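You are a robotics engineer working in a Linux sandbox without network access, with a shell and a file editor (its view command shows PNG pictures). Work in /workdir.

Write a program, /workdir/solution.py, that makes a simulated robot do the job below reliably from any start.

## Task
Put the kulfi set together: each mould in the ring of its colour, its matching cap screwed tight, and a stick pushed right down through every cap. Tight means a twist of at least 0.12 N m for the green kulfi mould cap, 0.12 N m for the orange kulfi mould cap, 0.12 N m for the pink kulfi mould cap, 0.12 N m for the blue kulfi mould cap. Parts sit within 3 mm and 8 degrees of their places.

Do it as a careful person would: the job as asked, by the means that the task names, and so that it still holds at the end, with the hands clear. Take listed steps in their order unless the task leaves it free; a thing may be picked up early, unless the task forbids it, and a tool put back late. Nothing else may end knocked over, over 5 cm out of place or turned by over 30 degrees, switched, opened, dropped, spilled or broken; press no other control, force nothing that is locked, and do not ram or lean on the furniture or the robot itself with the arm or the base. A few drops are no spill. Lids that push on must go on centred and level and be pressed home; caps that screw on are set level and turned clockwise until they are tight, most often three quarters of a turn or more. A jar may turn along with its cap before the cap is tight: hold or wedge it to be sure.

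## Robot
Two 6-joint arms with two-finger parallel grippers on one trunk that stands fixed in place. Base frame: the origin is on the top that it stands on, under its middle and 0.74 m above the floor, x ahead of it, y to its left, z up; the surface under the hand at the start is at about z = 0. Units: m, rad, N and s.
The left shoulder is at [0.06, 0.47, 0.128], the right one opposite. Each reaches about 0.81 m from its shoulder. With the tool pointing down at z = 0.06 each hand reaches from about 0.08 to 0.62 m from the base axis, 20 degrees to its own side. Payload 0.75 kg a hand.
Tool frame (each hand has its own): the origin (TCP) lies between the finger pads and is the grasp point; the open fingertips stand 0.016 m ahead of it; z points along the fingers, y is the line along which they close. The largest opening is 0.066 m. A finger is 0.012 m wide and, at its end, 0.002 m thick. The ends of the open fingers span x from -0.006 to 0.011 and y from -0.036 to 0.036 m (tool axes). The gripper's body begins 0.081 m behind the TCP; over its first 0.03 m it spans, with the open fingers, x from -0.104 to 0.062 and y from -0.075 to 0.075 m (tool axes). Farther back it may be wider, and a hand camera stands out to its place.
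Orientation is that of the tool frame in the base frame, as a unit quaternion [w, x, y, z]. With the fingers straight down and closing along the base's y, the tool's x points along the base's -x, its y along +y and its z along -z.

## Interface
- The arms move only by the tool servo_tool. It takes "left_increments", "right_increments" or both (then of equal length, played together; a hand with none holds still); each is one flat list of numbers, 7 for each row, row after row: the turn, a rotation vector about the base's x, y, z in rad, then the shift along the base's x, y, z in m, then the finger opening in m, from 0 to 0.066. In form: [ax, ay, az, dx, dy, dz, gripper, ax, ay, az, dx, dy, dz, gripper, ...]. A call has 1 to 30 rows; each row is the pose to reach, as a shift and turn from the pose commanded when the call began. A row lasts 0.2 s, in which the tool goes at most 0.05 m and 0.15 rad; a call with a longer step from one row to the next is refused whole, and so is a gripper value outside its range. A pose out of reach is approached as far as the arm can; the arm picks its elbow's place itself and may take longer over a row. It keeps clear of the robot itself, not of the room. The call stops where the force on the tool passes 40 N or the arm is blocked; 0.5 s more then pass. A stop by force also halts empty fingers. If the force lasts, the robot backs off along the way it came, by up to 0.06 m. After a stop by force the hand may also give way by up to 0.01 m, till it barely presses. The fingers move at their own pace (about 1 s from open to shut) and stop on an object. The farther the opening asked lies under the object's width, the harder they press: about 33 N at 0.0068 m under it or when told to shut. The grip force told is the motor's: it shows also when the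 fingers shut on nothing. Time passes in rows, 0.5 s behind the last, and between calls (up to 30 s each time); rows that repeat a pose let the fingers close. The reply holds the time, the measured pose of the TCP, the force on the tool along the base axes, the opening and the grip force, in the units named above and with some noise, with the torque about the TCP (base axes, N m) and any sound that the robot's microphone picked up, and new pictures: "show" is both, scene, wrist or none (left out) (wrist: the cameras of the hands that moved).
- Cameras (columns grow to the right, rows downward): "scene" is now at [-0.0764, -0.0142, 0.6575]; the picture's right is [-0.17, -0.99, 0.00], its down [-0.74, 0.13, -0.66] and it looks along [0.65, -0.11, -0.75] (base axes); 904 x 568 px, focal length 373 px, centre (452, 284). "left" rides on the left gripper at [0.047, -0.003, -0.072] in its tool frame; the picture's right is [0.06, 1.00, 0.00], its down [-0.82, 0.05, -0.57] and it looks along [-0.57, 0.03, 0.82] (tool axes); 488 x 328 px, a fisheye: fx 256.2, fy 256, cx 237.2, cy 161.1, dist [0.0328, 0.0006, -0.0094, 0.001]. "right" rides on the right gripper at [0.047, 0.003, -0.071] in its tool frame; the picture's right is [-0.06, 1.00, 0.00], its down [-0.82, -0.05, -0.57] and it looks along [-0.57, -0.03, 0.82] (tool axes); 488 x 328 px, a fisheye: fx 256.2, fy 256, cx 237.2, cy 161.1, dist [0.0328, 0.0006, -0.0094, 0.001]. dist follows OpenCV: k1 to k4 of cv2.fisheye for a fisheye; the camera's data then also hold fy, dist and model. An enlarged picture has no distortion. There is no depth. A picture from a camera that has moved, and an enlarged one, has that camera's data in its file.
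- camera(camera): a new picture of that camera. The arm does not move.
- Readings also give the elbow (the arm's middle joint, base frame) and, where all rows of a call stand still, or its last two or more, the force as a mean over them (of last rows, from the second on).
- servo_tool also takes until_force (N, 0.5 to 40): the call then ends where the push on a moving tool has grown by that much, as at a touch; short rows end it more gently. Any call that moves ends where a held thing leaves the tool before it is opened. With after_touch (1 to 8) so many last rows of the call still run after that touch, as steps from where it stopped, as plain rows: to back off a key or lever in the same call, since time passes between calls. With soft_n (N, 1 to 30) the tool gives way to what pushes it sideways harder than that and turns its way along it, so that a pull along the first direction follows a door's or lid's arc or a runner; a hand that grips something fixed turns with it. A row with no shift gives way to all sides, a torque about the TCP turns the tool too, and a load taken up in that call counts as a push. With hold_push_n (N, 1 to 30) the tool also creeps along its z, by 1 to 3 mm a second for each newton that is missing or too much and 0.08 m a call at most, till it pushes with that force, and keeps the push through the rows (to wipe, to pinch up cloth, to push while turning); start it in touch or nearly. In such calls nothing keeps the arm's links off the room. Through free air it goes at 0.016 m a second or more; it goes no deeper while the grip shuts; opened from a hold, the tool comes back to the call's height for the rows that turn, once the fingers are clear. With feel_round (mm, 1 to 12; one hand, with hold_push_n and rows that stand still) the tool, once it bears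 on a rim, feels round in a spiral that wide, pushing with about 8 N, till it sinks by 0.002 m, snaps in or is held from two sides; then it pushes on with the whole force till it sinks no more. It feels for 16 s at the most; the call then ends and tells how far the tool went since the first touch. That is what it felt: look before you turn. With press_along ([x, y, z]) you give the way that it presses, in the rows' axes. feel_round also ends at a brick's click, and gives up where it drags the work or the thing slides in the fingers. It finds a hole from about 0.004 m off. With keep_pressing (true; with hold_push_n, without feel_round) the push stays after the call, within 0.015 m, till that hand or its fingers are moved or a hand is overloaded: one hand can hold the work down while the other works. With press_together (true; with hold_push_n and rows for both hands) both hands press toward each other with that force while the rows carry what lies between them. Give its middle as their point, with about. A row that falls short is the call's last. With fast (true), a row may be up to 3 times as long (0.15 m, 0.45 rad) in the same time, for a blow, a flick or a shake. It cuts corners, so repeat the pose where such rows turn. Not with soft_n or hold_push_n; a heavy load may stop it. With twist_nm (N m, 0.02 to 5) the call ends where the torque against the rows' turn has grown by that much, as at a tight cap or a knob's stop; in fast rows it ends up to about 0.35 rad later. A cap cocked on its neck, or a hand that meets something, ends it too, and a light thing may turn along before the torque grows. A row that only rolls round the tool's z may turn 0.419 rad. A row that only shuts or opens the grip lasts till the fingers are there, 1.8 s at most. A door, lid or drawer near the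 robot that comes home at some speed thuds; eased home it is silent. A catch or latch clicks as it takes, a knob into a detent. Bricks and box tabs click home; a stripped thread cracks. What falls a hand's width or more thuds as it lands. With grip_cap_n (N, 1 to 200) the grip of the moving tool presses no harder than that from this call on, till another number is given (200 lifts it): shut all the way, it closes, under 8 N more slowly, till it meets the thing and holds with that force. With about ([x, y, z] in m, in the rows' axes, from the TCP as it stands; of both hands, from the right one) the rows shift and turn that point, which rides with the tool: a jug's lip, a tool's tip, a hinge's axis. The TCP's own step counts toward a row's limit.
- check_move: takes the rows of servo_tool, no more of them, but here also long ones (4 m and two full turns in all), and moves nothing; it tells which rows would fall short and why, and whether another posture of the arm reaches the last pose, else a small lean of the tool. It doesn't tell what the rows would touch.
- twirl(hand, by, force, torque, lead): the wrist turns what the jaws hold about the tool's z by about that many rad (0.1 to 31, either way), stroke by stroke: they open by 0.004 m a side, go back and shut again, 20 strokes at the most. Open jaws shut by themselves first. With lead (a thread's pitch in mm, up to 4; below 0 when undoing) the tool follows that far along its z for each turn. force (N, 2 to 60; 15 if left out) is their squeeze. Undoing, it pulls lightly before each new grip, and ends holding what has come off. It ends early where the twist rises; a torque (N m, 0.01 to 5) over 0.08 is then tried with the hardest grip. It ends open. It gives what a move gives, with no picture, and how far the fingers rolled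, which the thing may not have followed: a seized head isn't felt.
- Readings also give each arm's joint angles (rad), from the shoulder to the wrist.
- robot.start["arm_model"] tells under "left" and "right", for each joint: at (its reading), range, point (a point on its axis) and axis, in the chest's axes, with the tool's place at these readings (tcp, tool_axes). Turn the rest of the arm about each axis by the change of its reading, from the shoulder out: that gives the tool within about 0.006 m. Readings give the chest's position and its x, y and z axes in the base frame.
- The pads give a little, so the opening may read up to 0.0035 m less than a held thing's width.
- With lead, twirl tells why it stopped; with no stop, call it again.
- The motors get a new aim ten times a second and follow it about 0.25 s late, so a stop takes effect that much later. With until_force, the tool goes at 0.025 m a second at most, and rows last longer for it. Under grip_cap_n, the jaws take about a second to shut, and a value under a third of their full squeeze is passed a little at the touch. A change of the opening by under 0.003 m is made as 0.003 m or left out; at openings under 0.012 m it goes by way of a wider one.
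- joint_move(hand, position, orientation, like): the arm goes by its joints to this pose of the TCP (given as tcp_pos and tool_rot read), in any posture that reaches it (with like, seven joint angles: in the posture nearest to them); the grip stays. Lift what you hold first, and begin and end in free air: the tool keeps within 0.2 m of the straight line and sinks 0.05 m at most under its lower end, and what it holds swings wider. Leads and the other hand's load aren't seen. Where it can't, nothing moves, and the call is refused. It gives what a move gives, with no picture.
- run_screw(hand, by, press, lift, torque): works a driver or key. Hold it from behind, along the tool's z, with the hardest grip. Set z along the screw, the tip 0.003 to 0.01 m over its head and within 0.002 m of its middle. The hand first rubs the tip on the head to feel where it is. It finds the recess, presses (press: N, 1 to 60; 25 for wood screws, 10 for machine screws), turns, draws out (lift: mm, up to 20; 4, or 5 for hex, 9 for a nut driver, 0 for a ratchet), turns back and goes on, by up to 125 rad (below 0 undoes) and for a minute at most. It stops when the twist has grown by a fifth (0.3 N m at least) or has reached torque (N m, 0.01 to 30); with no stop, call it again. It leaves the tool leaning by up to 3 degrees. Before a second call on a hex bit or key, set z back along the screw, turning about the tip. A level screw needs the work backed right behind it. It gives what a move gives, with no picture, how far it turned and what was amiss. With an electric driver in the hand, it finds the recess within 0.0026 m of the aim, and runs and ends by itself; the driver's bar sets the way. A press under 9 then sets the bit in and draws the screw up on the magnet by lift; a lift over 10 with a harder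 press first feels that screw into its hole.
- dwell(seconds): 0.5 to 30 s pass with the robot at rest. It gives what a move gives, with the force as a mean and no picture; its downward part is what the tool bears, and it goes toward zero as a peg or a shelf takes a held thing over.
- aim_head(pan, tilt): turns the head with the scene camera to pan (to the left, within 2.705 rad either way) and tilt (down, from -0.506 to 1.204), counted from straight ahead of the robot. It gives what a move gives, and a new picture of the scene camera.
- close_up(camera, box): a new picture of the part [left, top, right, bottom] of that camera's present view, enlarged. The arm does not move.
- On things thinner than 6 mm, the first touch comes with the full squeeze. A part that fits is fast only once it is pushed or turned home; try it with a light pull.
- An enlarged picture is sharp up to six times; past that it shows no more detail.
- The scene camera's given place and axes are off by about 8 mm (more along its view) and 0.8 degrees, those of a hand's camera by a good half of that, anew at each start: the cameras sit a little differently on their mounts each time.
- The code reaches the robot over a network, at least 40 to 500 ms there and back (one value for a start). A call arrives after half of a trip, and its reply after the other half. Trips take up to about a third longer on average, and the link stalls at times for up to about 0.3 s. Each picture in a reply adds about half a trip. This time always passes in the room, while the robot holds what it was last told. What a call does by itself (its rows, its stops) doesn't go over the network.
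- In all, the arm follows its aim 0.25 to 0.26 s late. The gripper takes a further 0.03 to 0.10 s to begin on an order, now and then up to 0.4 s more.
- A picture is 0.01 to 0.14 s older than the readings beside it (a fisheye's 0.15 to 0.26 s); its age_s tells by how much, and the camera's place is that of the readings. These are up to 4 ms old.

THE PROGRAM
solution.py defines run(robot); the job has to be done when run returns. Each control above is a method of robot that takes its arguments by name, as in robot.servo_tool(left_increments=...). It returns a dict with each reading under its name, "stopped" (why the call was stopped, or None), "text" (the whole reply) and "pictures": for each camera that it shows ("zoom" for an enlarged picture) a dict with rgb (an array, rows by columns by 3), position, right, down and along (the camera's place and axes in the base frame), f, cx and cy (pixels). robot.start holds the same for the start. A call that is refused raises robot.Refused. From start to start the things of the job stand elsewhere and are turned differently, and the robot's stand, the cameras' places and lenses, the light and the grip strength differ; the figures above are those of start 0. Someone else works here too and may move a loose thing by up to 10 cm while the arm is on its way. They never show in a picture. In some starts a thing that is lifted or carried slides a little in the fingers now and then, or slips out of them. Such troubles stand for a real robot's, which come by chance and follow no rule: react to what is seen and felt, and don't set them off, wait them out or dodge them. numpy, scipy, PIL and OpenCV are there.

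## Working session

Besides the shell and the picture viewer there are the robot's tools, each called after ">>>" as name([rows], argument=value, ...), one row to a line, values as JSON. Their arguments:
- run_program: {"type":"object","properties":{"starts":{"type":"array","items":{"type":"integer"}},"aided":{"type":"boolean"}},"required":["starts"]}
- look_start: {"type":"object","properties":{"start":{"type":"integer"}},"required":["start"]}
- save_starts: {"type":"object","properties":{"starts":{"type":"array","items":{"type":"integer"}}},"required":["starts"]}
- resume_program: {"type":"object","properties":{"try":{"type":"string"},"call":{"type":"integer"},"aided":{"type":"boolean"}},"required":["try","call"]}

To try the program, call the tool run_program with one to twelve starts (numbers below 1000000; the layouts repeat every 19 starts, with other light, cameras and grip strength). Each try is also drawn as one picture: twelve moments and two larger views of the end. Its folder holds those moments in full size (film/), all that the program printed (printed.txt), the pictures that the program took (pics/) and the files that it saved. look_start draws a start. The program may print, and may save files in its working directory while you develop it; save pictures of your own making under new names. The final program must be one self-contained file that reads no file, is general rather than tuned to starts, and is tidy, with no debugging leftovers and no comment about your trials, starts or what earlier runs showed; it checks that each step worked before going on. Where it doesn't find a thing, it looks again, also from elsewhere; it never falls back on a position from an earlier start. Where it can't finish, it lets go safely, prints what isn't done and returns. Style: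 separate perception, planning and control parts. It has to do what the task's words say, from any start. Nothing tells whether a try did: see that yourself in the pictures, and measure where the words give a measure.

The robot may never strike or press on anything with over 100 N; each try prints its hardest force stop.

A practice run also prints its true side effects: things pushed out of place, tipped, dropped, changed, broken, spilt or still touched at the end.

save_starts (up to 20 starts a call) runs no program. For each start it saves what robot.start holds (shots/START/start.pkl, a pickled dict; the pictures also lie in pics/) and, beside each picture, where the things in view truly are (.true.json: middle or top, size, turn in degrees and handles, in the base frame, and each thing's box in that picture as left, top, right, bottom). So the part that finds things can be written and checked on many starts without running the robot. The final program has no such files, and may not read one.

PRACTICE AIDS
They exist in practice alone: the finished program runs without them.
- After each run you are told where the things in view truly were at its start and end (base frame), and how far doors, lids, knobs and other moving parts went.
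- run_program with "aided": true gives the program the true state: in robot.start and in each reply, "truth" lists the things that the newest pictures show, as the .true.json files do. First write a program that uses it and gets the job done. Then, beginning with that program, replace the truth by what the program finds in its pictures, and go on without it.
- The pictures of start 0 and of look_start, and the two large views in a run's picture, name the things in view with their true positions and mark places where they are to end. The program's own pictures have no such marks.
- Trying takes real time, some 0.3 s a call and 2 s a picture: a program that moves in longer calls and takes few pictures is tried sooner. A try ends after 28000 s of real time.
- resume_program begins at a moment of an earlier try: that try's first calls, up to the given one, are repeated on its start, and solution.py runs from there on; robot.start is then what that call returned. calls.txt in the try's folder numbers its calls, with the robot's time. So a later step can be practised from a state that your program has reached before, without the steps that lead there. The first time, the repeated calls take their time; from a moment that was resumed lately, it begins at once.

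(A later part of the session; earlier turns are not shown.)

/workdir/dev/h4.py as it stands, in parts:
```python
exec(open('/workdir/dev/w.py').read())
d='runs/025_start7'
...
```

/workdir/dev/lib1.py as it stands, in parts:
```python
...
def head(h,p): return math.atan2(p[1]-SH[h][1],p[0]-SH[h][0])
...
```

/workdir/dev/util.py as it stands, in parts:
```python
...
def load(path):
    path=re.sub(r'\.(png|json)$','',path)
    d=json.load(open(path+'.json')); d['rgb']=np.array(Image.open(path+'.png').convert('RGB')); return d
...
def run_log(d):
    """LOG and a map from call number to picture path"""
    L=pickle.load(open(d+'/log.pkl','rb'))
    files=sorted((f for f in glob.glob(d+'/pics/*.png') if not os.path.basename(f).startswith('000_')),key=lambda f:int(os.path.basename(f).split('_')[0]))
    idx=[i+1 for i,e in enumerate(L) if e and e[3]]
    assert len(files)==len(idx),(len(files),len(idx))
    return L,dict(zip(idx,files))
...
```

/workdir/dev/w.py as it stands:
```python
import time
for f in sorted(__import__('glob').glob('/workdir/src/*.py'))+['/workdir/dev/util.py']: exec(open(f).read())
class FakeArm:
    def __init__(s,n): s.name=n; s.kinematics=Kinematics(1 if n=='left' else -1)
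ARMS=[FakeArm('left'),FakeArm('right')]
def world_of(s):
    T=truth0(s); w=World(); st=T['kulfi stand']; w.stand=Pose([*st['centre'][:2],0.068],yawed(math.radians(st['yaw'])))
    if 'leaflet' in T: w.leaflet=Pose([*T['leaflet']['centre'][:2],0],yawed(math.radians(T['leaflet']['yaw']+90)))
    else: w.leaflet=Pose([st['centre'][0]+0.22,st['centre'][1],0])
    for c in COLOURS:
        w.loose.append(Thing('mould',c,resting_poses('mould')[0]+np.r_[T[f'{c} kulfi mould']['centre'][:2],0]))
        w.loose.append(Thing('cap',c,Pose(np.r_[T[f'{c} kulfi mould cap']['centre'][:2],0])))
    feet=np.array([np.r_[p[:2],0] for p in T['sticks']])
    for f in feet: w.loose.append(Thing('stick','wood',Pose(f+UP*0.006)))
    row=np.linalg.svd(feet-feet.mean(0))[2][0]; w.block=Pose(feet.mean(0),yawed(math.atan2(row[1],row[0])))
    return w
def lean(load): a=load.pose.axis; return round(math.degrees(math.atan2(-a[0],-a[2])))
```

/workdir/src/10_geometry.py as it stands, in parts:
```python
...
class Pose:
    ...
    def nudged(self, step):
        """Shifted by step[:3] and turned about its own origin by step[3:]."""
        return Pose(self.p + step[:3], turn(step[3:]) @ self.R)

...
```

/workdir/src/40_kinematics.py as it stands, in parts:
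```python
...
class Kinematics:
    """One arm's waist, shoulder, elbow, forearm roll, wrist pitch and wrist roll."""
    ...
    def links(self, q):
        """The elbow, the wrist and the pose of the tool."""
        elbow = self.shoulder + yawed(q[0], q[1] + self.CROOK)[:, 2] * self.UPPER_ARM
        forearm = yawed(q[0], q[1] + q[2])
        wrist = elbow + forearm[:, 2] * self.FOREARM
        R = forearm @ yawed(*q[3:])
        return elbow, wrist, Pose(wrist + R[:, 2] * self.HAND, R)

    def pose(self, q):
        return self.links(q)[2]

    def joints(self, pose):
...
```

View /workdir/v/a.png

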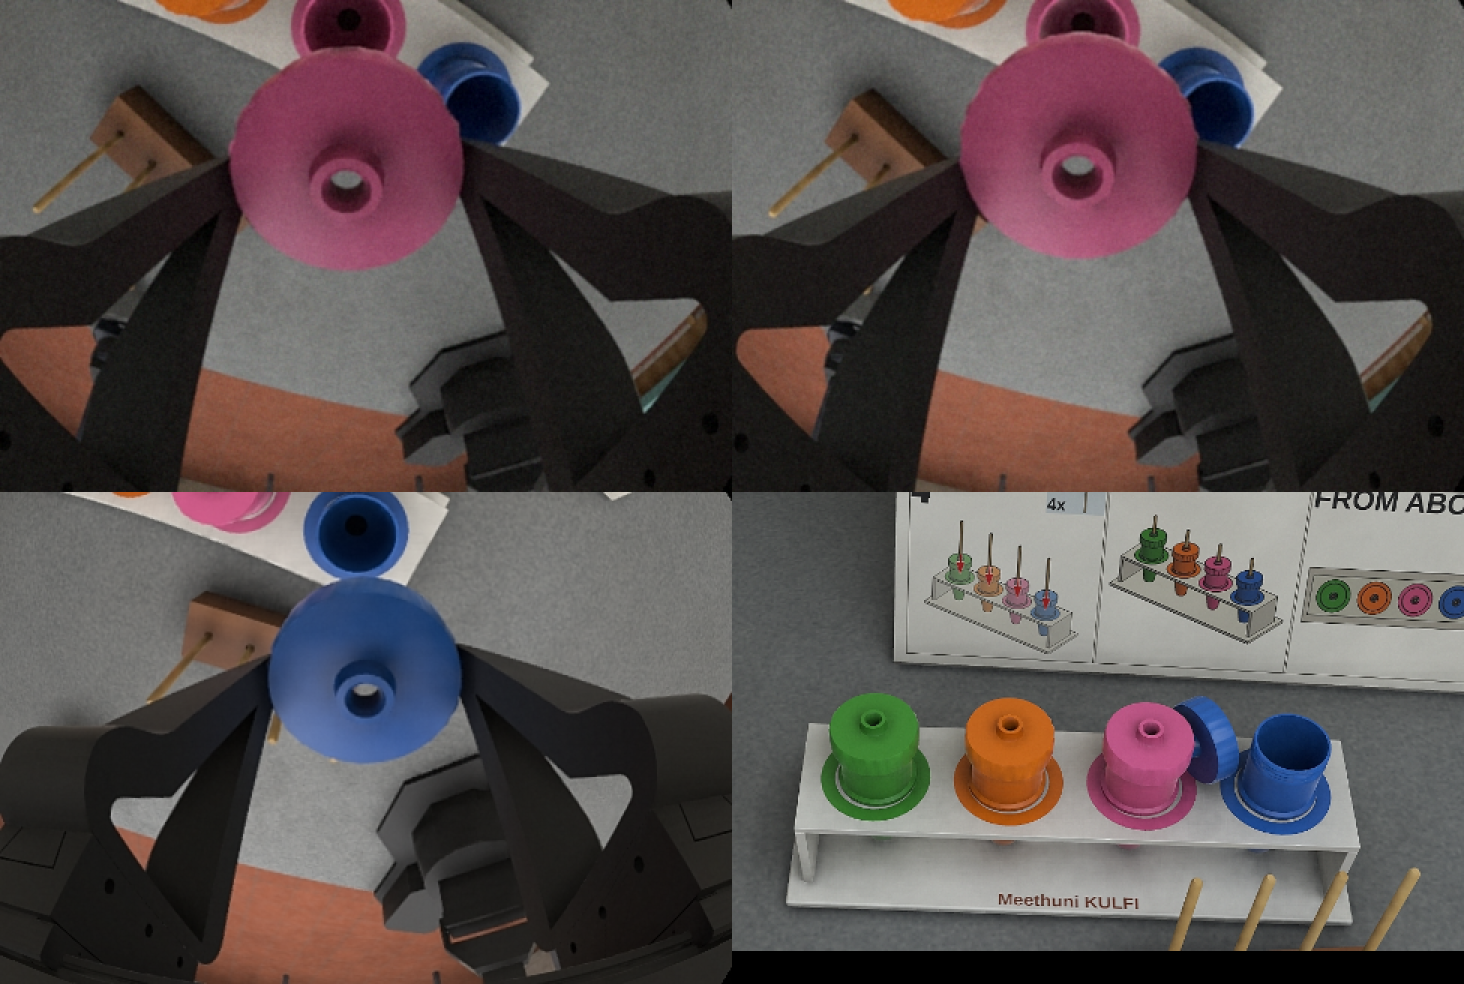

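```bash
cd /workdir; F='^\s*$|^\.\.\.|headopening|  stack |checkpoint|  stand |parts \[|withdraw|released|trim|in hand|stops so far: ., the hardest at .. N.\]'; echo 27; grep -vE "$F" runs/026_start27/printed.txt | awk '/^#5[6-9][0-9] |^#6[0-9][0-9] /{p=1} p' | cut -c1-190 | head -60; echo; echo 25;  grep -vE "$F" runs/026_start25/printed.txt | awk '/DO fit_stick/{p=1} p' | cut -c1-190 | head -70
```

```text
27
#560   see pink cap OK moved [-0.1 -0.   0. ] turn 0.4 sup 0.14 share 0.99 err ([17.0, -2.7, -8.2], 'tilt', 13.1, 11)
#562 ==== DO fit_cap pink t 1046.7 real 4122
#566   see pink cap OK moved [-0.1 -0.  -0.1] turn 0.6 sup 0.12 share 0.99 err ([7.5, 3.8, -16.8], 'tilt', 1.3, 1)
#566   ring pink shift [1.5 1.8 1.8]
#566   opening 0.0203 score 0.15 [ 402.2 -115.5   97.7] [0.6 0.4 0. ]
#566 (setback in) fit_cap start_cap ['fit_cap', 'start_cap']
Setback: the mouth of the pink mould is not in its place
#573   see pink cap OK moved [-0.1 -0.   0.1] turn 0.7 sup 0.14 share 0.99 err ([16.7, -2.0, -8.1], 'tilt', 12.8, 11)
#575 ==== DO fit_cap blue t 1072.9 real 4236
#575 LET GO pink cap
#576 (setback in) fit_cap aim_along ['fit_cap', 'start_cap', 'fetch', 'let_go', 'move', 'travel', 'travel', 'glide', 'aim_along']
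Setback: the right arm fell short
#583   see pink cap OK moved [-0. -0. -0.] turn 0.3 sup 0.14 share 0.99 err ([16.2, -2.8, -8.3], 'tilt', 12.7, 10)
#585 ==== DO fit_cap blue t 1088.4 real 4320
#585 LET GO pink cap
#588 releasing pink cap [139.6  24.1  39.4] tilt 30.0 z 60.8 xy [138.8  20.3] q6 0.00 F [-0.1  1.3  1.5] T [-0.07  0.02  0.02] gap 0.0491
#599   see blue cap OK moved [-3.  -2.9 -5.7] turn 0.1 sup 0.13 share 1.00 err ([1.3, -2.6, -9.3], 'tilt', 0.3, 0)
#602   see blue cap OK moved [-0.8  1.2  1.5] turn 0.0 sup 0.15 share 1.00 err ([0.5, -1.4, -7.9], 'tilt', 0.3, 0)
#605 grasped left blue cap pad [ 1.6  0.  11.3] lean (0.1, 0.0) gap 0.0508 q [-1.13 -0.14  2.55  0.    0.73  0.06] lead [ 3.4 -3.5  2.  -1.8 -4.2  4.7] est [ 6.9 -4.7  1.7  5.7  8.4  1.2]
#608   see blue cap OK moved [-0.3  0.3  1.6] turn 1.5 sup 0.14 share 0.99 err ([1.0, -1.6, -7.3], 'tilt', 1.8, 0)
#608 put_down [140. -20.   0.]
#612   see blue cap OK moved [-0.2 -0.2  0. ] turn 0.9 sup 0.14 share 0.99 err ([5.5, -1.6, -15.7], 'tilt', 1.3, 2)
#613 releasing blue cap [140.1 -20.5  -1.3] tilt 0.2 z 16.9 xy [138.8 -18.8] q6 2.57 F [0.5 0.6 2. ] T [-0.01 -0.01  0.  ] gap 0.0508
#622   see blue cap OK moved [-4.7  8.8 -1.5] turn 0.1 sup 0.05 share 0.84 err ([1.3, 5.8, -1.3], 'tilt', 0.1, 0)
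#625   see blue cap OK moved [-0.8 -1.8 -1.5] turn 0.1 sup 0.04 share 0.81 err ([0.5, 4.0, -2.8], 'tilt', 0.2, 0)
   # 630 servo_tool ['stops so far: 1, the hardest at 40 N', 'stopped in row 1 (right hand): the held thing left the tool; the commanded pose is now the measured one']
#630 (setback in) fit_cap aim_along ['fit_cap', 'start_cap', 'fetch', 'pick_up', 'grasp', 'grip', 'aim_along']
Setback: stopped in row 1 (right hand): the held thing left the tool; the commanded pose is now the measured one
#638 ==== DO fit_cap blue t 1194.2 real 4694
#643   see blue cap OK moved [-3.5  0.9 -2. ] turn 0.1 sup 0.05 share 0.88 err ([1.1, 5.9, -5.5], 'tilt', 0.1, 0)
#646   see blue cap OK moved [ -0.2  -1.2 -12.8] turn 0.0 sup 0.11 share 1.00 err ([0.9, 4.7, -18.2], 'tilt', 0.1, 0)
#652 grasped right blue cap pad [ 0.5 -0.  12.3] lean (-0.0, -0.4) gap 0.0516 q [ 1.4   0.55  1.55 -0.01  1.03 -1.05] lead [10.   5.5  5.2 12.4  4.7 -4.7] est [20.2 10.9  7.2 33.   8.3  0.6]
#655   see blue cap OK moved [ 1.2 -0.6  0.6] turn 0.3 sup 0.14 share 0.99 err ([0.7, 4.2, -17.5], 'tilt', 0.5, 1)
#659   see blue cap OK moved [-0.   0.1 -0.1] turn 0.4 sup 0.11 share 0.99 err ([7.8, 4.0, -15.3], 'tilt', 0.5, 1)
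#659   ring blue shift [1.6 0.6 4.1]
#659   opening 0.0203 score 0.25 [ 394.6 -195.1   99. ] [1.2 1.6 0. ]
#666   sink 13.7 z 114.7 xy [ 394.5 -195. ] q6 -2.80 F [-2.  -2.   7.7] T [-0.2   0.07 -0.03] gap 0.0516 tip [ 395.7 -194.4   94.4]
#675   sink 12.8 z 117.4 xy [ 395.4 -194.7] q6 -2.79 F [-2.6 -1.8  0.3] T [-0.03  0.04 -0.02] gap 0.0356 tip 
#676   press 14 z 114.4 xy [ 395.8 -194.5] q6 -2.79 F [-1.7 -0.5  7.8] T [-0.09 -0.15 -0.01] gap 0.0356
#679 twisted blue cap (14,) False z 104.5 xy [ 394.2 -196.2] q6 2.79 F [-1.6 -1.5  0.4] T [-0.03  0.    0.03] gap 0.0356
#684   sink 12.7 z 115.8 xy [ 396.  -195.3] q6 -2.79 F [-2.5 -2.6  1.3] T [-0.07  0.03  0.  ] gap 0.0356 tip 
#687   press 32 z 112.2 xy [ 395.3 -195. ] q6 -2.79 F [-1.1  0.8 32.8] T [-0.58 -0.52  0.  ] gap 0.0356
   # 688 servo_tool ['stops so far: 1, the hardest at 40 N', 'stopped in row 4 (right hand): the torque grew by the amount asked; the commanded pose is now the measured one']
#688 twisted blue cap (32, 0.16) True z 113.6 xy [ 399.3 -194.6] q6 -2.48 F [-0.7  0.   6.1] T [-0.09 -0.1  -0.12] gap 0.0356
#693   sink 10.1 z 117.3 xy [ 394.8 -194.6] q6 -2.80 F [ 0.1 -0.2  1.8] T [-0.02  0.03  0.  ] gap 0.0356 tip 
#695   press 32 z 112.2 xy [ 394.6 -195.9] q6 -2.80 F [-1.3  1.1 31.2] T [-0.49 -0.48 -0.02] gap 0.0356
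   # 696 servo_tool ['stops so far: 1, the hardest at 40 N', 'stopped in row 7 (right hand): the torque grew by the amount asked; the commanded pose is now the measured one']
#696 twisted blue cap (32, 0.16) True z 113.9 xy [ 401.  -198.2] q6 -2.21 F [-1.1 -0.5  6. ] T [-0.16 -0.06 -0.14] gap 0.0359
#702 ==== DO fit_cap blue t 1311.1 real 5185
#707   see blue cap NO moved [0. 0. 0.] turn 0.0 sup 0.00 share 0.00 err ([62.0, -13.1, -67.4], 'tilt', 0.0, 180)
#707 (setback in) fit_cap grasp ['fit_cap', 'start_cap', 'fetch', 'pick_up', 'grasp']
Setback: the blue cap is not where it was
#714 ==== DO fit_cap blue t 1336.5 real 5249
#718   see blue cap NO moved [0. 0. 0.] turn 0.0 sup 0.00 share 0.00 err ([62.2, -13.0, -67.5], 'tilt', 0.0, 180)
#718 (setback in) fit_cap grasp ['fit_cap', 'start_cap', 'fetch', 'pick_up', 'grasp']
Setback: the blue cap is not where it was
#725 ==== DO fit_cap blue t 1359.5 real 5307
#729   see blue cap NO moved [0. 0. 0.] turn 0.0 sup 0.00 share 0.00 err ([62.0, -13.0, -67.4], 'tilt', 0.0, 180)
#729 (setback in) fit_cap grasp ['fit_cap', 'start_cap', 'fetch', 'pick_up', 'grasp']
Setback: the blue cap is not where it was

25
#533 ==== DO fit_stick orange t 1138.5 real 4282
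#538   see stick OK moved [ 0.2 -5.7 -0.2] turn 1.1 sup 0.07 share 0.97 err ([-9.7, -8.0, -0.7], 'tilt', 1.2, 2)
#541   see stick OK moved [-0.5 -1.9 -2.2] turn 0.6 sup 0.08 share 0.94 err ([-10.2, -9.9, -2.9], 'tilt', 1.8, 2)
#543 (setback in) fit_stick grasp ['fit_stick', 'fetch', 'pick_up', 'grasp']
Setback: the fingers missed the stick
#551 ==== DO fit_stick orange t 1174.3 real 4402
#556   see stick OK moved [ 0.1 -4.5 -0.3] turn 1.0 sup 0.06 share 0.96 err ([-9.2, -6.6, -0.8], 'tilt', 1.3, 2)
#559   see stick OK moved [-0.3 -1.4 -2.5] turn 0.3 sup 0.08 share 0.93 err ([-9.5, -8.0, -3.2], 'tilt', 1.6, 2)
#561 grasped right stick pad [ 1.9 -0.2  6.3] lean (-0.0, -0.2) gap 0.0028 q [1.28 0.2  1.64 0.02 1.29 0.32] lead [-3.7 -8.1 -7.   4.6  1.8 -6. ] est [-0.6 -4.3 -3.  -4.3  2.7 -5.1]
#564   see stick OK moved [  5.5   9.7 -10.9] turn 0.9 sup 0.08 share 0.98 err ([-4.7, -0.1, -16.3], 'tilt', 2.1, 2)
#568   see stick OK moved [ 0.6  0.7 -1. ] turn 1.7 sup 0.06 share 0.88 err ([-0.3, 5.8, -16.8], 'tilt', 1.2, 0)
#568   opening 0.005 score 0.48 [ 333.1 -162.5  111.1] [2. 4. 0.]
#571   see stick OK moved [0.2 0.1 3.3] turn 0.7 sup 0.06 share 0.84 err ([-0.2, 5.7, -15.3], 'tilt', 0.4, 1)
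#571   opening 0.005 score 0.48 [ 333.3 -162.5  111.1] [2.2 4.  0. ]
#576   sink 23.1 z 244.6 xy [ 329.7 -165.2] q6 0.07 F [-1.8 -0.9 -0.6] T [ 0.03 -0.04 -0.01] gap 0.0025 tip [ 332.6 -163.   100.3]
#576 threaded [ 333.3 -162.5  111.1] tip [ 332.6 -163.   100.3] z 244.6 xy [ 329.7 -165.2] q6 0.07 F [-1.8 -0.9 -0.6] T [ 0.03 -0.04 -0.01] gap 0.0025
#580   sink 11.0 z 138.3 xy [ 325.4 -169.9] q6 0.07 F [-1.6 -1.9  0.5] T [ 0.04 -0.01 -0.02] gap 0.0 tip [ 330.7 -164.9   -5.8]
   # 581 servo_tool ['stops so far: 1, the hardest at 40 N', 'stopped in row 1 (right hand): the held thing left the tool; the commanded pose is now the measured one']
#581 releasing stick [ 330.1 -165.2   -7.4] tilt 1.5 z 136.8 xy [ 325.2 -169.9] q6 0.07 F [-1.2 -2.  -0.3] T [ 0.   -0.07  0.  ] gap 0.0
#583 (setback in) fit_stick aim_along ['fit_stick', 'push_stick', 'press', 'nudge', 'aim_along']
Setback: stopped in row 1 (right hand): the held thing left the tool; the commanded pose is now the measured one
#590 ==== DO fit_stick pink t 1242.6 real 4667
#594   see stick OK moved [ 0.4 -4.3 -0.3] turn 1.2 sup 0.06 share 0.95 err ([-8.7, -6.7, -0.8], 'tilt', 1.5, 2)
#597   see stick NO moved [4.6 7.6 0.3] turn 1.0 sup 0.09 share 0.66 err ([-4.0, 0.8, -0.6], 'tilt', 2.5, 2)
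#597 (setback in) fit_stick grasp ['fit_stick', 'fetch', 'pick_up', 'grasp']
Setback: the stick is not where it was
#604 ==== DO fit_stick pink t 1271.5 real 4755
#608   see stick OK moved [ 1.9 -4.4 -0.9] turn 0.4 sup 0.06 share 0.96 err ([-8.8, -6.5, -1.4], 'tilt', 1.7, 2)
#611   see stick NO moved [4.3 6.2 0. ] turn 0.6 sup 0.08 share 0.69 err ([-4.5, -0.3, -1.4], 'tilt', 2.2, 2)
#611 (setback in) fit_stick grasp ['fit_stick', 'fetch', 'pick_up', 'grasp']
Setback: the stick is not where it was
#618 ==== DO fit_stick pink t 1300.4 real 4840
#622   see stick OK moved [ 2.  -4.3 -1. ] turn 0.3 sup 0.06 share 0.96 err ([-9.0, -6.5, -1.5], 'tilt', 1.7, 2)
#625   see stick NO moved [3.8 5.3 0. ] turn 0.5 sup 0.08 share 0.70 err ([-5.3, -1.2, -1.5], 'tilt', 2.2, 2)
#625 (setback in) fit_stick grasp ['fit_stick', 'fetch', 'pick_up', 'grasp']
Setback: the stick is not where it was
#632 ==== DO fit_stick pink t 1329.9 real 4934
#636   see stick OK moved [-0.2 -4.2 -0.2] turn 1.2 sup 0.06 share 0.95 err ([-9.1, -6.8, -0.7], 'tilt', 1.4, 2)
#639   see stick OK moved [3.9 5.4 0. ] turn 0.9 sup 0.08 share 0.70 err ([-5.2, -1.4, -0.7], 'tilt', 2.2, 2)
#641 grasped right stick pad [ 2.9 -0.1  8.3] lean (-0.1, -0.1) gap 0.0045 q [1.29 0.33 1.42 0.03 1.37 0.18] lead [-7.4 -8.2  0.3  6.4 -6.7 -2.9] est [-4.6 -2.  -2.3 -9.2  1.5  5.2]
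#644   see stick OK moved [ 0.2  0.9 -0.9] turn 2.1 sup 0.10 share 0.99 err ([-4.3, -0.6, -1.8], 'tilt', 3.1, 2)
#648   see stick NO moved [-0.3 -0.4  2.4] turn 4.1 sup 0.06 share 0.67 err ([-2.6, 4.5, 1.6], 'tilt', 4.3, 3)
#648   see stick NO moved [-0.8 -1.1 10.3] turn 3.0 sup 0.06 share 0.54 err ([-3.2, 3.8, 9.5], 'tilt', 3.2, 3)
#648 (setback in) fit_stick check_load ['fit_stick', 'thread_stick', 'aim_stick', 'check_load']
Setback: the stick is not in the hand as it was
#655   see stick NO moved [ 1.  -0.  -2.7] turn 0.7 sup 0.11 share 0.65 err ([1.7, 2.4, -3.3], 'tilt', 9.3, 12)
#655   see stick OK moved [ 2.3  0.2 -7.7] turn 0.4 sup 0.11 share 0.74 err ([3.0, 2.6, -8.4], 'tilt', 10.3, 12)
#657 ==== DO fit_stick pink t 1375.3 real 5090
#661   see stick OK moved [-1.2 -1.3  0.7] turn 0.8 sup 0.07 share 0.80 err ([-2.3, 5.6, -7.7], 'tilt', 0.9, 2)
#661   opening 0.005 score 0.46 [365.9 -87.7 111.1] [2.  3.6 0. ]
#664   see stick OK moved [-0.5 -0.7  1.7] turn 0.4 sup 0.08 share 0.95 err ([-1.6, 6.4, -13.8], 'tilt', 1.0, 1)
#664   opening 0.005 score 0.47 [366.5 -87.1 111.1] [2.6 4.2 0. ]
#666   sink 21.5 z 244.6 xy [371.1 -80.2] q6 -0.04 F [0.6 1.9 2.5] T [-0.07  0.02 -0.03] gap 0.0045 tip [366.4 -86.1  97.5]
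#666 threaded [366.5 -87.1 111.1] tip [366.4 -86.1  97.5] z 244.6 xy [371.1 -80.2] q6 -0.04 F [0.6 1.9 2.5] T [-0.07  0.02 -0.03] gap 0.0045
#670   sink 13.7 z 147.2 xy [369.6 -83.4] q6 -0.05 F [-3.5 -4.2  9.2] T [-0.08  0.05  0.02] gap 0.0045 tip [366.2 -87.8   0. ]
#671 releasing stick [366.2 -87.9   0.2] tilt 0.9 z 147.4 xy [369.6 -83.4] q6 -0.05 F [-3.1 -3.8  1.9] T [ 0.02 -0.17  0.  ] gap 0.0045
#677 ==== DO fit_stick blue t 1413.1 real 5224
#681   see stick OK moved [-3.1 -8.4 -1.3] turn 1.7 sup 0.10 share 0.91 err ([-11.5, -10.5, -1.0], 'tilt', 4.0, 4)
#684   see stick OK moved [ 1.4  0.2 -4.4] turn 0.6 sup 0.12 share 0.91 err ([-10.1, -10.3, -5.4], 'tilt', 3.9, 4)
#686 grasped right stick pad [ 1.9 -0.   7.6] lean (17.1, -0.0) gap 0.0042 q [ 1.28 -0.12  2.06 -0.07  0.99  0.36] lead [-6.2 -7.5 -1.8 -1.  -2.2 -2.7] est [ -6.2  -5.9  -5.5 -11.4  -2.2  -0
#689   see stick OK moved [ 4.9  6.6 -6.3] turn 0.8 sup 0.10 share 0.93 err ([-5.1, -1.9, -14.3], 'tilt', 3.3, 3)
#693   see stick OK moved [-0.2 -0.1  0.3] turn 0.4 sup 0.13 share 0.89 err ([-3.6, 5.5, -13.5], 'tilt', 0.6, 0)
#693   opening 0.005 score 0.51 [397.7 -15.2 110.8] [-1.2  3.   0. ]
#696   see stick OK moved [ 0.1  0.1 -0.3] turn 0.0 sup 0.12 share 0.90 err ([-3.2, 5.8, -13.8], 'tilt', 0.1, 0)
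#696   opening 0.005 score 0.52 [397.9 -15.  110.8] [-1.   3.2  0. ]
#702   sink 22.0 z 232.9 xy [396.4 -16.6] q6 -0.02 F [-5.9 -8.6 -3.9] T [ 0.01 -0.09 -0.02] gap 0.0042 tip [396.4 -15.5  94.5]
#702 threaded [397.9 -15.  110.8] tip [396.4 -15.5  94.5] z 232.9 xy [396.4 -16.6] q6 -0.02 F [-5.9 -8.6 -3.9] T [ 0.01 -0.09 -0.02] gap 0.0042
#706   sink 15.5 z 138.7 xy [394.7 -20.8] q6 -0.03 F [-5.8 -6.8  4.9] T [0.06 0.01 0.04] gap 0.0042 tip [398.2 -15.9   0.4]
#707 releasing stick [398.8 -16.    0.7] tilt 0.9 z 139.0 xy [395.3 -20.4] q6 -0.03 F [-5.8 -6.4 -1.1] T [ 0.01 -0.06  0.04] gap 0.0042
Not done: the mould at the green ring
```

```bash
cd /workdir; cat > /tmp/a.py <<'EOF'
exec(open('/workdir/dev/w.py').read())
for d in sorted(glob.glob('/workdir/runs/026_start*')):
    L=pickle.load(open(d+'/log.pkl','rb')); txt=open(d+'/printed.txt').read().split('\n')
    z=[l for l in txt if '  stand ' in l][0].split()[-2]
    out=[]; head={}
    for i,l in enumerate(txt):
        m=re.match(r'#(\d+)\s+stack (\w+)',l)
        if m and 'headopening 0.0203' in txt[i-1]: head[m[2]]=re.findall(r'\[([^\]]*)\]',txt[i-1])[1]
        m=re.match(r'#(\d+)\s+ring (\w+)',l)
        if m and ' opening 0.0203' in txt[i+1]:
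            c=m[2]; w=re.findall(r'\[([^\]]*)\]',txt[i+1])[1]; sc=txt[i+1].split()[4]
            nxt=[x for x in txt[i+2:i+5] if ' sink ' in x]
            if not nxt: continue
            k=int(nxt[0][1:].split()[0])
            T=lambda k:{t['name']:t for t in L[k-1][2].get('truth') or []}
            a=T(k-1); b=T(k); 
            try: e=np.subtract(a[c+' kulfi mould cap']['centre'],a[c+' kulfi mould']['centre'])*1e3
            except KeyError: continue
            f=lambda s:np.array(s.split(),float)[:2]
            out.append(f"{c[0]} e{e[:2].round(0)} t{b[c+' kulfi mould cap']['tilt']} w{f(w)} h{f(head.get(c,'9 9'))}")
    print(d[-2:],z,' | '.join(out))
EOF
python /tmp/a.py
```

```text
20 61.6] g e[1. 1.] t4 w[-1.6  1.8] h[-1.   1.6] | o e[1. 2.] t4 w[-0.4 -0.6] h[ 0.4 -0.8] | p e[ 1. -1.] t1 w[0.4 0.2] h[0.6 0. ] | b e[ 0. -1.] t1 w[0.6 1.4] h[0.8 0.8]
22 63.1] g e[0. 0.] t1 w[0.4 0.4] h[0.8 0. ] | o e[ 1. -1.] t1 w[-1.  -1.6] h[-0.6 -1.6] | p e[1. 1.] t3 w[-0.8 -0.2] h[-0.2 -0.6] | b e[1. 2.] t5 w[-1.  0.] h[-0.2 -0.2]
25 54.7] o e[1. 2.] t1 w[-1.  -0.2] h[-0.4 -0.6] | p e[2. 2.] t1 w[-1.4  1. ] h[-0.8  0.6] | b e[1. 1.] t2 w[-0.6  1.6] h[0.2 1. ]
27 52.5] g e[ 2. -2.] t1 w[-0.2 -0.2] h[-0.6 -0.8] | o e[3. 3.] t6 w[ 0.2 -0.4] h[ 0.2 -0.6]
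31 68.9] g e[-1.  0.] t2 w[1.8 0.8] h[2.  0.6] | o e[1. 0.] t1 w[ 0.6 -1.8] h[ 1.4 -1.6]
33 67.7] g e[ 1. -3.] t8 w[-1.   2.6] h[-1.2  2.2] | o e[1. 0.] t7 w[-1.  -0.2] h[-1.2  0.2] | p e[1. 0.] t1 w[ 1.  -0.2] h[0.8 0.2]
34 69.9] 
37 58.2] g e[ 1. -1.] t0 w[-0.6  1.6] h[-0.4  1. ] | o e[3. 3.] t8 w[ 1.6 -0.4] h[ 2.  -0.2] | p e[2. 2.] t8 w[1.2 1.2] h[1.6 1.2] | b e[2. 1.] t4 w[0.6 1.6] h[1.  1.6]
38 61.2] g e[2. 2.] t2 w[ 0.8 -0.4] h[ 0.8 -0.4] | o e[2. 2.] t2 w[-0.8 -0.4] h[-0.4 -0.4] | p e[1. 2.] t3 w[ 0.6 -0.8] h[ 0.8 -1. ] | b e[ 1. -1.] t6 w[-0.8  0.6] h[-0.6  0. ]
47 56.3] g e[ 2. -2.] t2 w[-1.2  0.6] h[-0.2 -0.2] | o e[1. 4.] t5 w[1.  0.8] h[1.2 0.8] | p e[0. 3.] t2 w[1. 1.] h[1.2 1.2] | b e[2. 3.] t8 w[ 1.8 -0.2] h[ 1.8 -0.2]
55 63.8] g e[ 0. -1.] t2 w[2.  1.2] h[2.  0.6] | o e[2. 1.] t0 w[-1.6 -0.8] h[-1.2 -1. ] | p e[2. 1.] t2 w[ 1.  -0.4] h[ 1.4 -0.6] | b e[2. 1.] t2 w[ 1.  -0.2] h[ 1.2 -0.4]
59 56.6] g e[ 2. -3.] t2 w[ 1. -1.] h[ 1.  -0.8] | o e[ 2. -2.] t2 w[-0.4 -0.4] h[-0.2 -0.4]
```

```bash
cd /workdir; F='^\s*$|^\.\.\.|headopening|  stack |checkpoint|  stand |parts \[|withdraw|released|trim|stops so far: ., the hardest at .. N.\]'; for s in 31 33 34 55 59 37; do echo "== $s"; grep -vE "$F" runs/026_start$s/printed.txt | grep -B3 "setback in" | cut -c1-250 | head -14; done; echo; grep -h "in hand" runs/026_start*/printed.txt | wc -l; for d in runs/026_start*; do grep -B1 "in hand" $d/printed.txt | grep " see " | python3 -c "
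import sys,re
for l in sys.stdin:
    v=[float(x) for x in re.search(r'moved \[([^\]]*)\]',l)[1].split()]; t=float(re.search(r'turn ([\d.]+)',l)[1])
    if 'stick' not in l and (max(map(abs,v))>3.5 or t>4): print('$d'[-2:],l[:140].rstrip())
"; done
```

```text
== 31
#365   sink 12.5 z 133.1 xy [246.7  38.9] q6 -2.79 F [-0.4 -0.6  2.6] T [ 0.   -0.02 -0.05] gap 0.0361 tip 
#368   press 32 z 132.6 xy [246.3  39.4] q6 -2.79 F [ 2.1  4.5 30.9] T [-0.01  0.   -0.01] gap 0.0359
   # 369 servo_tool ['stops so far: 1, the hardest at 43 N', 'stopped in row 1 (right hand): the force on the tool passed its limit at 43 N (the readings are from after the stop); the commanded pose is now the measured one']
#369 (setback in) fit_cap aim_along ['fit_cap', 'tighten_cap', '<genexpr>', '<genexpr>', 'twist_cap', 'roll', 'aim_along']
--
#609 releasing stick [246.6 119.8   9.4] tilt 1.1 z 146.5 xy [247.3 119.4] q6 -0.06 F [-1.   1.5 -0.2] T [-0.06 -0.06 -0.03] gap 0.0045
#615 ==== DO fit_stick orange t 1028.9 real 4223
#619   see stick NO moved [-7.5  9.   0. ] turn 0.1 sup 0.01 share 1.00 err ([-4.1, 10.2, 0.5], 'tilt', 1.1, 4)
#619 (setback in) fit_stick grasp ['fit_stick', 'fetch', 'pick_up', 'grasp']
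== 33
#544   in hand left blue cap pad [ 2.1  0.  11.3] lean (-1.7, -1.2) gap 0.0507
#544 put_down [120. -80.   0.]
   # 545 servo_tool ['the left upper arm leant on something, up to 49 N', 'hardest press of base, trunk or arm so far: 44 N', 'stops so far: 1', 'stopped in row 6 (left hand): the arm was blocked (upper arm on something outside); the commanded pose i
#545 (setback in) fit_cap aim_along ['fit_cap', 'start_cap', 'fetch', 'pass_on', 'put_down', 'move', 'travel', 'travel', 'glide', 'aim_along']
== 34
#232   in hand left blue mould pad [0.9 0.1 0.7] lean (-178.4, -0.1) gap 0.0428
#232 handover
   # 233 servo_tool ['the left upper arm leant on something, up to 59 N', 'hardest press of base, trunk or arm so far: 49 N', 'stops so far: 1', 'stopped in row 8 (left hand): the arm was blocked (upper arm on something outside); the commanded pose i
#233 (setback in) fit_mould aim_along ['fit_mould', 'seat_mould', 'fetch', 'pass_on', 'hand_over', 'move', 'travel', 'travel', 'glide', 'aim_along']
--
   # 417 joint_move ['hardest press of base, trunk or arm so far: 49 N', 'stops so far: 1']
   # 418 dwell ['hardest press of base, trunk or arm so far: 49 N', 'stops so far: 1']
#419   see pink cap NO moved [0. 0. 0.] turn 0.0 sup 0.00 share 0.00 err ([-92.4, 13.4, -1.3], 'tilt', 0.1, 0)
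#419 (setback in) fit_cap grasp ['fit_cap', 'start_cap', 'fetch', 'pick_up', 'grasp']
== 55
#508 releasing blue cap [139.7  58.6   0.8] tilt 0.2 z 18.8 xy [140.2  56.5] q6 0.02 F [ 1.2 -0.9  1.8] T [ 0.03  0.04 -0.02] gap 0.0513
#517   see blue cap OK moved [-4.5 -0.6 -7.2] turn 0.1 sup 0.14 share 1.00 err ([-2.5, 0.4, -7.0], 'tilt', 0.1, 0)
#520   see blue cap NO moved [0. 0. 0.] turn 0.0 sup 0.00 share 0.00 err ([-100.5, 7.4, -7.0], 'tilt', 0.1, 0)
#520 (setback in) fit_cap grasp ['fit_cap', 'start_cap', 'fetch', 'pick_up', 'grasp']
== 59
#424 twisted orange cap (32, 0.16) False z 119.1 xy [387.8   5.1] q6 2.78 F [ 0.5 -0.4  4.5] T [-0.13  0.07 -0.09] gap 0.0362
#431   sink 10.0 z 119.1 xy [375.9   4.9] q6 -2.79 F [-0.6 -0.4  4.6] T [0.05 0.05 0.01] gap 0.0363 tip 
   # 433 servo_tool ['stops so far: 1, the hardest at 40 N', 'stopped in row 1 (left hand): the force on the tool passed its limit at 40 N (the readings are from after the stop); the commanded pose is now the measured one']
#433 (setback in) fit_cap aim_along ['fit_cap', 'tighten_cap', '<genexpr>', '<genexpr>', 'twist_cap', 'press', 'nudge', 'aim_along']
== 37
#675 ==== DO fit_stick blue t 1135.2 real 4597
#679   see stick OK moved [-0.8  6.4 -0.2] turn 1.2 sup 0.06 share 0.79 err ([-2.9, 3.4, -0.7], 'tilt', 1.5, 2)
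#682   see stick NO moved [-0.1  1.3  0.3] turn 0.4 sup 0.08 share 0.60 err ([-3.0, 4.7, -0.4], 'tilt', 1.9, 2)
#682 (setback in) fit_stick grasp ['fit_stick', 'fetch', 'pick_up', 'grasp']
--
#689 ==== DO fit_stick blue t 1156.6 real 4664
#693   see stick OK moved [-0.6  7.1 -0.1] turn 1.2 sup 0.06 share 0.77 err ([-2.9, 4.1, -0.6], 'tilt', 1.5, 2)
#696   see stick NO moved [ 0.4  0.3 -0.1] turn 0.5 sup 0.07 share 0.63 err ([-2.5, 4.3, -0.7], 'tilt', 1.9, 2)
#696 (setback in) fit_stick grasp ['fit_stick', 'fetch', 'pick_up', 'grasp']
--
#703 ==== DO fit_stick blue t 1177.9 real 4726
#707   see stick OK moved [ 4.5  5.7 -0.1] turn 1.5 sup 0.06 share 0.80 err ([-2.0, 3.4, -0.7], 'tilt', 1.5, 2)
#710   see stick NO moved [-0.8 -0.6  0. ] turn 0.6 sup 0.08 share 0.65 err ([-2.8, 2.8, -0.6], 'tilt', 2.0, 2)
#710 (setback in) fit_stick grasp ['fit_stick', 'fetch', 'pick_up', 'grasp']

475
22 #163   see pink mould OK moved [ 0.9  0.  -3.6] turn 0.7 sup 0.20 share 1.00 err ([6.2, -9.0, -5.3], 'tilt', 0.8, 180)
27 #168   see orange mould OK moved [ 1.3 -4.5 -1.5] turn 1.0 sup 0.10 share 1.00 err ([14.3, -9.4, -13.7], 'tilt', 70.3, 109)
31 #140   see orange mould OK moved [-1.2 -1.2  0.2] turn 9.9 sup 0.14 share 1.00 err ([-3.8, 0.1, -0.7], 'tilt', 10.5, 10)
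33 #148   see orange mould OK moved [ 2.7 -5.6 -1.7] turn 2.0 sup 0.10 share 1.00 err ([-59.9, -118.9, 272.4], 'tilt', 70.0, 180)
34 #122   see orange mould OK moved [ 2.  -4.2 -0.9] turn 2.5 sup 0.09 share 1.00 err ([-4.1, -12.3, -1.7], 'tilt', 69.6, 111)
47 #122   see orange mould OK moved [ 1.9 -5.3 -1.9] turn 1.3 sup 0.09 share 1.00 err ([-2.8, -9.2, -12.6], 'tilt', 70.8, 109)
55 #77   see green mould OK moved [ 0.9  3.9 -0.6] turn 0.8 sup 0.12 share 0.99 err ([3.3, 7.9, -5.3], 'tilt', 69.2, 110)
55 #90   see green mould OK moved [-2.4  4.6  3.9] turn 6.2 sup 0.14 share 0.97 err ([0.3, -1.2, -4.1], 'tilt', 69.6, 109)
59 #141   see orange mould OK moved [ 0.9  1.6 -0. ] turn 4.8 sup 0.12 share 1.00 err ([4.9, -4.2, -12.8], 'tilt', 4.5, 1)
```

```bash
cd /workdir; cat > /tmp/a.py <<'EOF'
exec(open('/workdir/dev/w.py').read())
for s,k in ((33,545),(34,233)):
    L=pickle.load(open(f'/workdir/runs/026_start{s}/log.pkl','rb'))
    for i in (k-1,k):
        n,a,r,_,aims=L[i-1]; print(s,i,n,r.get('left_joint angles'),r.get('left_elbow'),r.get('left_tcp_pos'),aims['left'])
    for i in range(k-1,k-8,-1):
        r=L[i-1][2]
        if 'left_elbow' in r: print('before',r['left_joint angles'],r['left_elbow'],L[i-1][4]['left']); break
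    K=Kinematics(1); o=K.pose(L[k-2][4]['left'])
    for row in np.reshape(L[k-1][1]['left_increments'],(-1,7))[:14]:
        q=K.joints(o.nudged(np.r_[row[3:6],row[:3]])); print('   ',q.round(2),K.links(q)[0].round(3),K.links(q)[2].p.round(3))
# largest elbow y seen anywhere without trouble
for d in sorted(glob.glob('/workdir/runs/026_start*')):
    L=pickle.load(open(d+'/log.pkl','rb')); E=np.array([e[2]['left_elbow'] for e in L if 'left_elbow' in e[2]]); R=np.array([e[2]['right_elbow'] for e in L if 'left_elbow' in e[2]])
    print(d[-2:],E[E[:,1].argmax()],E[E[:,0].argmin()],R[R[:,1].argmin()],R[R[:,0].argmin()])
EOF
python /tmp/a.py; ls runs/026_start34 runs/026_start34/film | grep -v ck_
```

```text
33 544 camera None None None [-0.8489 -0.1488  2.2911  0.039   0.9735  0.0523]
33 545 servo_tool [0.857, -0.586, 0.0, 2.304, -0.04, 0.979, -0.042] [-0.0161, 0.5579, 0.411] [0.2394, 0.2728, 0.1869] [-1.4938  0.8191  0.8114  0.073   1.5354  1.328 ]
before [0.848, -0.131, 0.0, 2.307, -0.037, 0.97, -0.058] [0.0729, 0.455, 0.4332] [-0.8489 -0.1488  2.2911  0.039   0.9735  0.0523]
    [-0.85 -0.28  2.29  0.04  0.97  0.05] [0.043 0.49  0.433] [0.248 0.266 0.108]
    [-0.85 -0.41  2.29  0.04  0.97  0.05] [0.016 0.52  0.427] [0.248 0.266 0.144]
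    [-0.85 -0.55  2.29  0.04  0.97  0.05] [-0.009  0.549  0.415] [0.245 0.27  0.181]
    [-0.85 -0.68  2.29  0.04  0.97  0.05] [-0.034  0.576  0.399] [0.239 0.277 0.216]
    [-0.89 -0.59  2.19  0.04  1.01  0.14] [-0.015  0.562  0.41 ] [0.243 0.254 0.23 ]
    [-0.93 -0.51  2.09  0.04  1.05  0.22] [0.004 0.546 0.419] [0.246 0.231 0.241]
    [-0.98 -0.43  2.    0.05  1.09  0.31] [0.02  0.529 0.426] [0.247 0.206 0.251]
    [-1.02 -0.35  1.9   0.05  1.12  0.39] [0.036 0.509 0.43 ] [0.247 0.181 0.258]
    [-1.06 -0.26  1.8   0.05  1.16  0.48] [0.05  0.488 0.433] [0.246 0.155 0.264]
    [-1.11 -0.18  1.7   0.05  1.2   0.56] [0.062 0.466 0.434] [0.242 0.129 0.267]
    [-1.15 -0.1   1.6   0.05  1.24  0.65] [0.072 0.443 0.432] [0.236 0.102 0.269]
    [-1.19 -0.01  1.5   0.06  1.27  0.73] [0.08  0.419 0.429] [0.228 0.076 0.269]
    [-1.24  0.07  1.4   0.06  1.31  0.82] [0.086 0.395 0.423] [0.218 0.05  0.266]
    [-1.28  0.15  1.3   0.06  1.35  0.9 ] [0.09  0.37  0.416] [0.206 0.025 0.262]
34 232 camera None None None [-1.4689  0.0644  1.9325  0.0595  1.0746 -0.0351]
34 233 servo_tool [1.475, -0.513, 0.0, 1.948, -0.038, 1.096, 0.037] [0.0511, 0.565, 0.419] [0.0972, 0.1558, 0.2961] [-1.0082 -0.1882  2.0902 -2.4727  1.0281 -0.1653]
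before [1.468, 0.089, 0.0, 1.95, -0.058, 1.073, 0.033] [0.0689, 0.3838, 0.4219] [-1.4689  0.0644  1.9325  0.0595  1.0746 -0.0351]
    [-1.47 -0.04  1.93  0.06  1.07 -0.04] [0.065 0.421 0.43 ] [0.108 0.106 0.137]
    [-1.47 -0.14  1.93  0.06  1.07 -0.04] [0.062 0.452 0.433] [0.107 0.109 0.174]
    [-1.47 -0.24  1.93  0.06  1.07 -0.04] [0.059 0.482 0.434] [0.107 0.115 0.21 ]
    [-1.47 -0.34  1.93  0.06  1.07 -0.04] [0.056 0.512 0.431] [0.106 0.125 0.245]
    [-1.47 -0.44  1.93  0.06  1.07 -0.04] [0.053 0.542 0.425] [0.104 0.138 0.279]
    [-1.47 -0.54  1.93  0.06  1.07 -0.04] [0.05  0.571 0.416] [0.103 0.155 0.312]
    [-1.47 -0.64  1.93  0.06  1.07 -0.04] [0.047 0.6   0.405] [0.101 0.175 0.343]
    [-1.45 -0.62  1.94 -0.06  1.07 -0.04] [0.044 0.595 0.406] [0.086 0.171 0.336]
    [-1.43 -0.61  1.95 -0.18  1.07 -0.05] [0.042 0.591 0.408] [0.073 0.166 0.331]
    [-1.4  -0.59  1.96 -0.3   1.07 -0.05] [0.04  0.587 0.41 ] [0.059 0.162 0.329]
    [-1.38 -0.58  1.96 -0.42  1.07 -0.06] [0.038 0.583 0.411] [0.047 0.157 0.329]
    [-1.36 -0.57  1.97 -0.54  1.06 -0.07] [0.037 0.578 0.413] [0.036 0.152 0.332]
    [-1.34 -0.55  1.98 -0.66  1.06 -0.07] [0.035 0.574 0.415] [0.026 0.147 0.336]
    [-1.32 -0.54  1.99 -0.78  1.06 -0.08] [0.034 0.57  0.416] [0.018 0.142 0.343]
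20 [0.062 0.546 0.424] [-0.1159  0.5061  0.376 ] [ 0.006  -0.5411  0.421 ] [-0.042  -0.489   0.4161]
22 [-0.0359  0.495   0.4171] [-0.048   0.485   0.4141] [ 0.0142 -0.5583  0.4169] [-0.0421 -0.4869  0.416 ]
25 [-0.002   0.547   0.4171] [-0.0461  0.489   0.414 ] [-0.0021 -0.5469  0.4169] [-0.0431 -0.4861  0.4159]
27 [-0.0039  0.5451  0.4179] [-0.05    0.4909  0.4129] [ 0.0031 -0.5509  0.4181] [-0.158  -0.5021  0.34  ]
31 [0.0437 0.5369 0.4259] [-0.0448  0.488   0.415 ] [ 0.0339 -0.5239  0.428 ] [-0.0451 -0.4859  0.4151]
33 [-0.0161  0.5579  0.411 ] [-0.0438  0.49    0.4151] [-0.0002 -0.548   0.4178] [-0.0421 -0.4909  0.4161]
34 [0.0511 0.565  0.419 ] [-0.041  0.488  0.416] [-0.039  -0.5908  0.3909] [-0.0421 -0.4831  0.4162]
37 [-0.028   0.5129  0.4179] [-0.0491  0.4861  0.4141] [ 0.0162 -0.557   0.4179] [-0.042  -0.4839  0.416 ]
38 [-0.019   0.5281  0.418 ] [-0.0452  0.4871  0.415 ] [ 0.016  -0.5581  0.4169] [-0.0399 -0.4868  0.417 ]
47 [-0.015   0.5539  0.4119] [-0.0479  0.4869  0.4139] [-0.053  -0.5791  0.391 ] [-0.0531 -0.5789  0.3899]
55 [-0.0041  0.544   0.4181] [-0.0449  0.487   0.4149] [ 0.0042 -0.551   0.417 ] [-0.0451 -0.4862  0.4151]
59 [-0.0191  0.5291  0.418 ] [-0.0478  0.4892  0.4142] [ 0.0171 -0.558   0.4181] [-0.0462 -0.488   0.414 ]
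runs/026_start34:
calls.txt
film
film.png
log.pkl
pics
printed.txt
solution.py

runs/026_start34/film:
00_0s.png
01_33s.png
02_86s.png
03_161s.png
04_253s.png
05_369s.png
06_522s.png
07_643s.png
08_750s.png
09_926s.png
10_1105s.png
11_1247s.png
```

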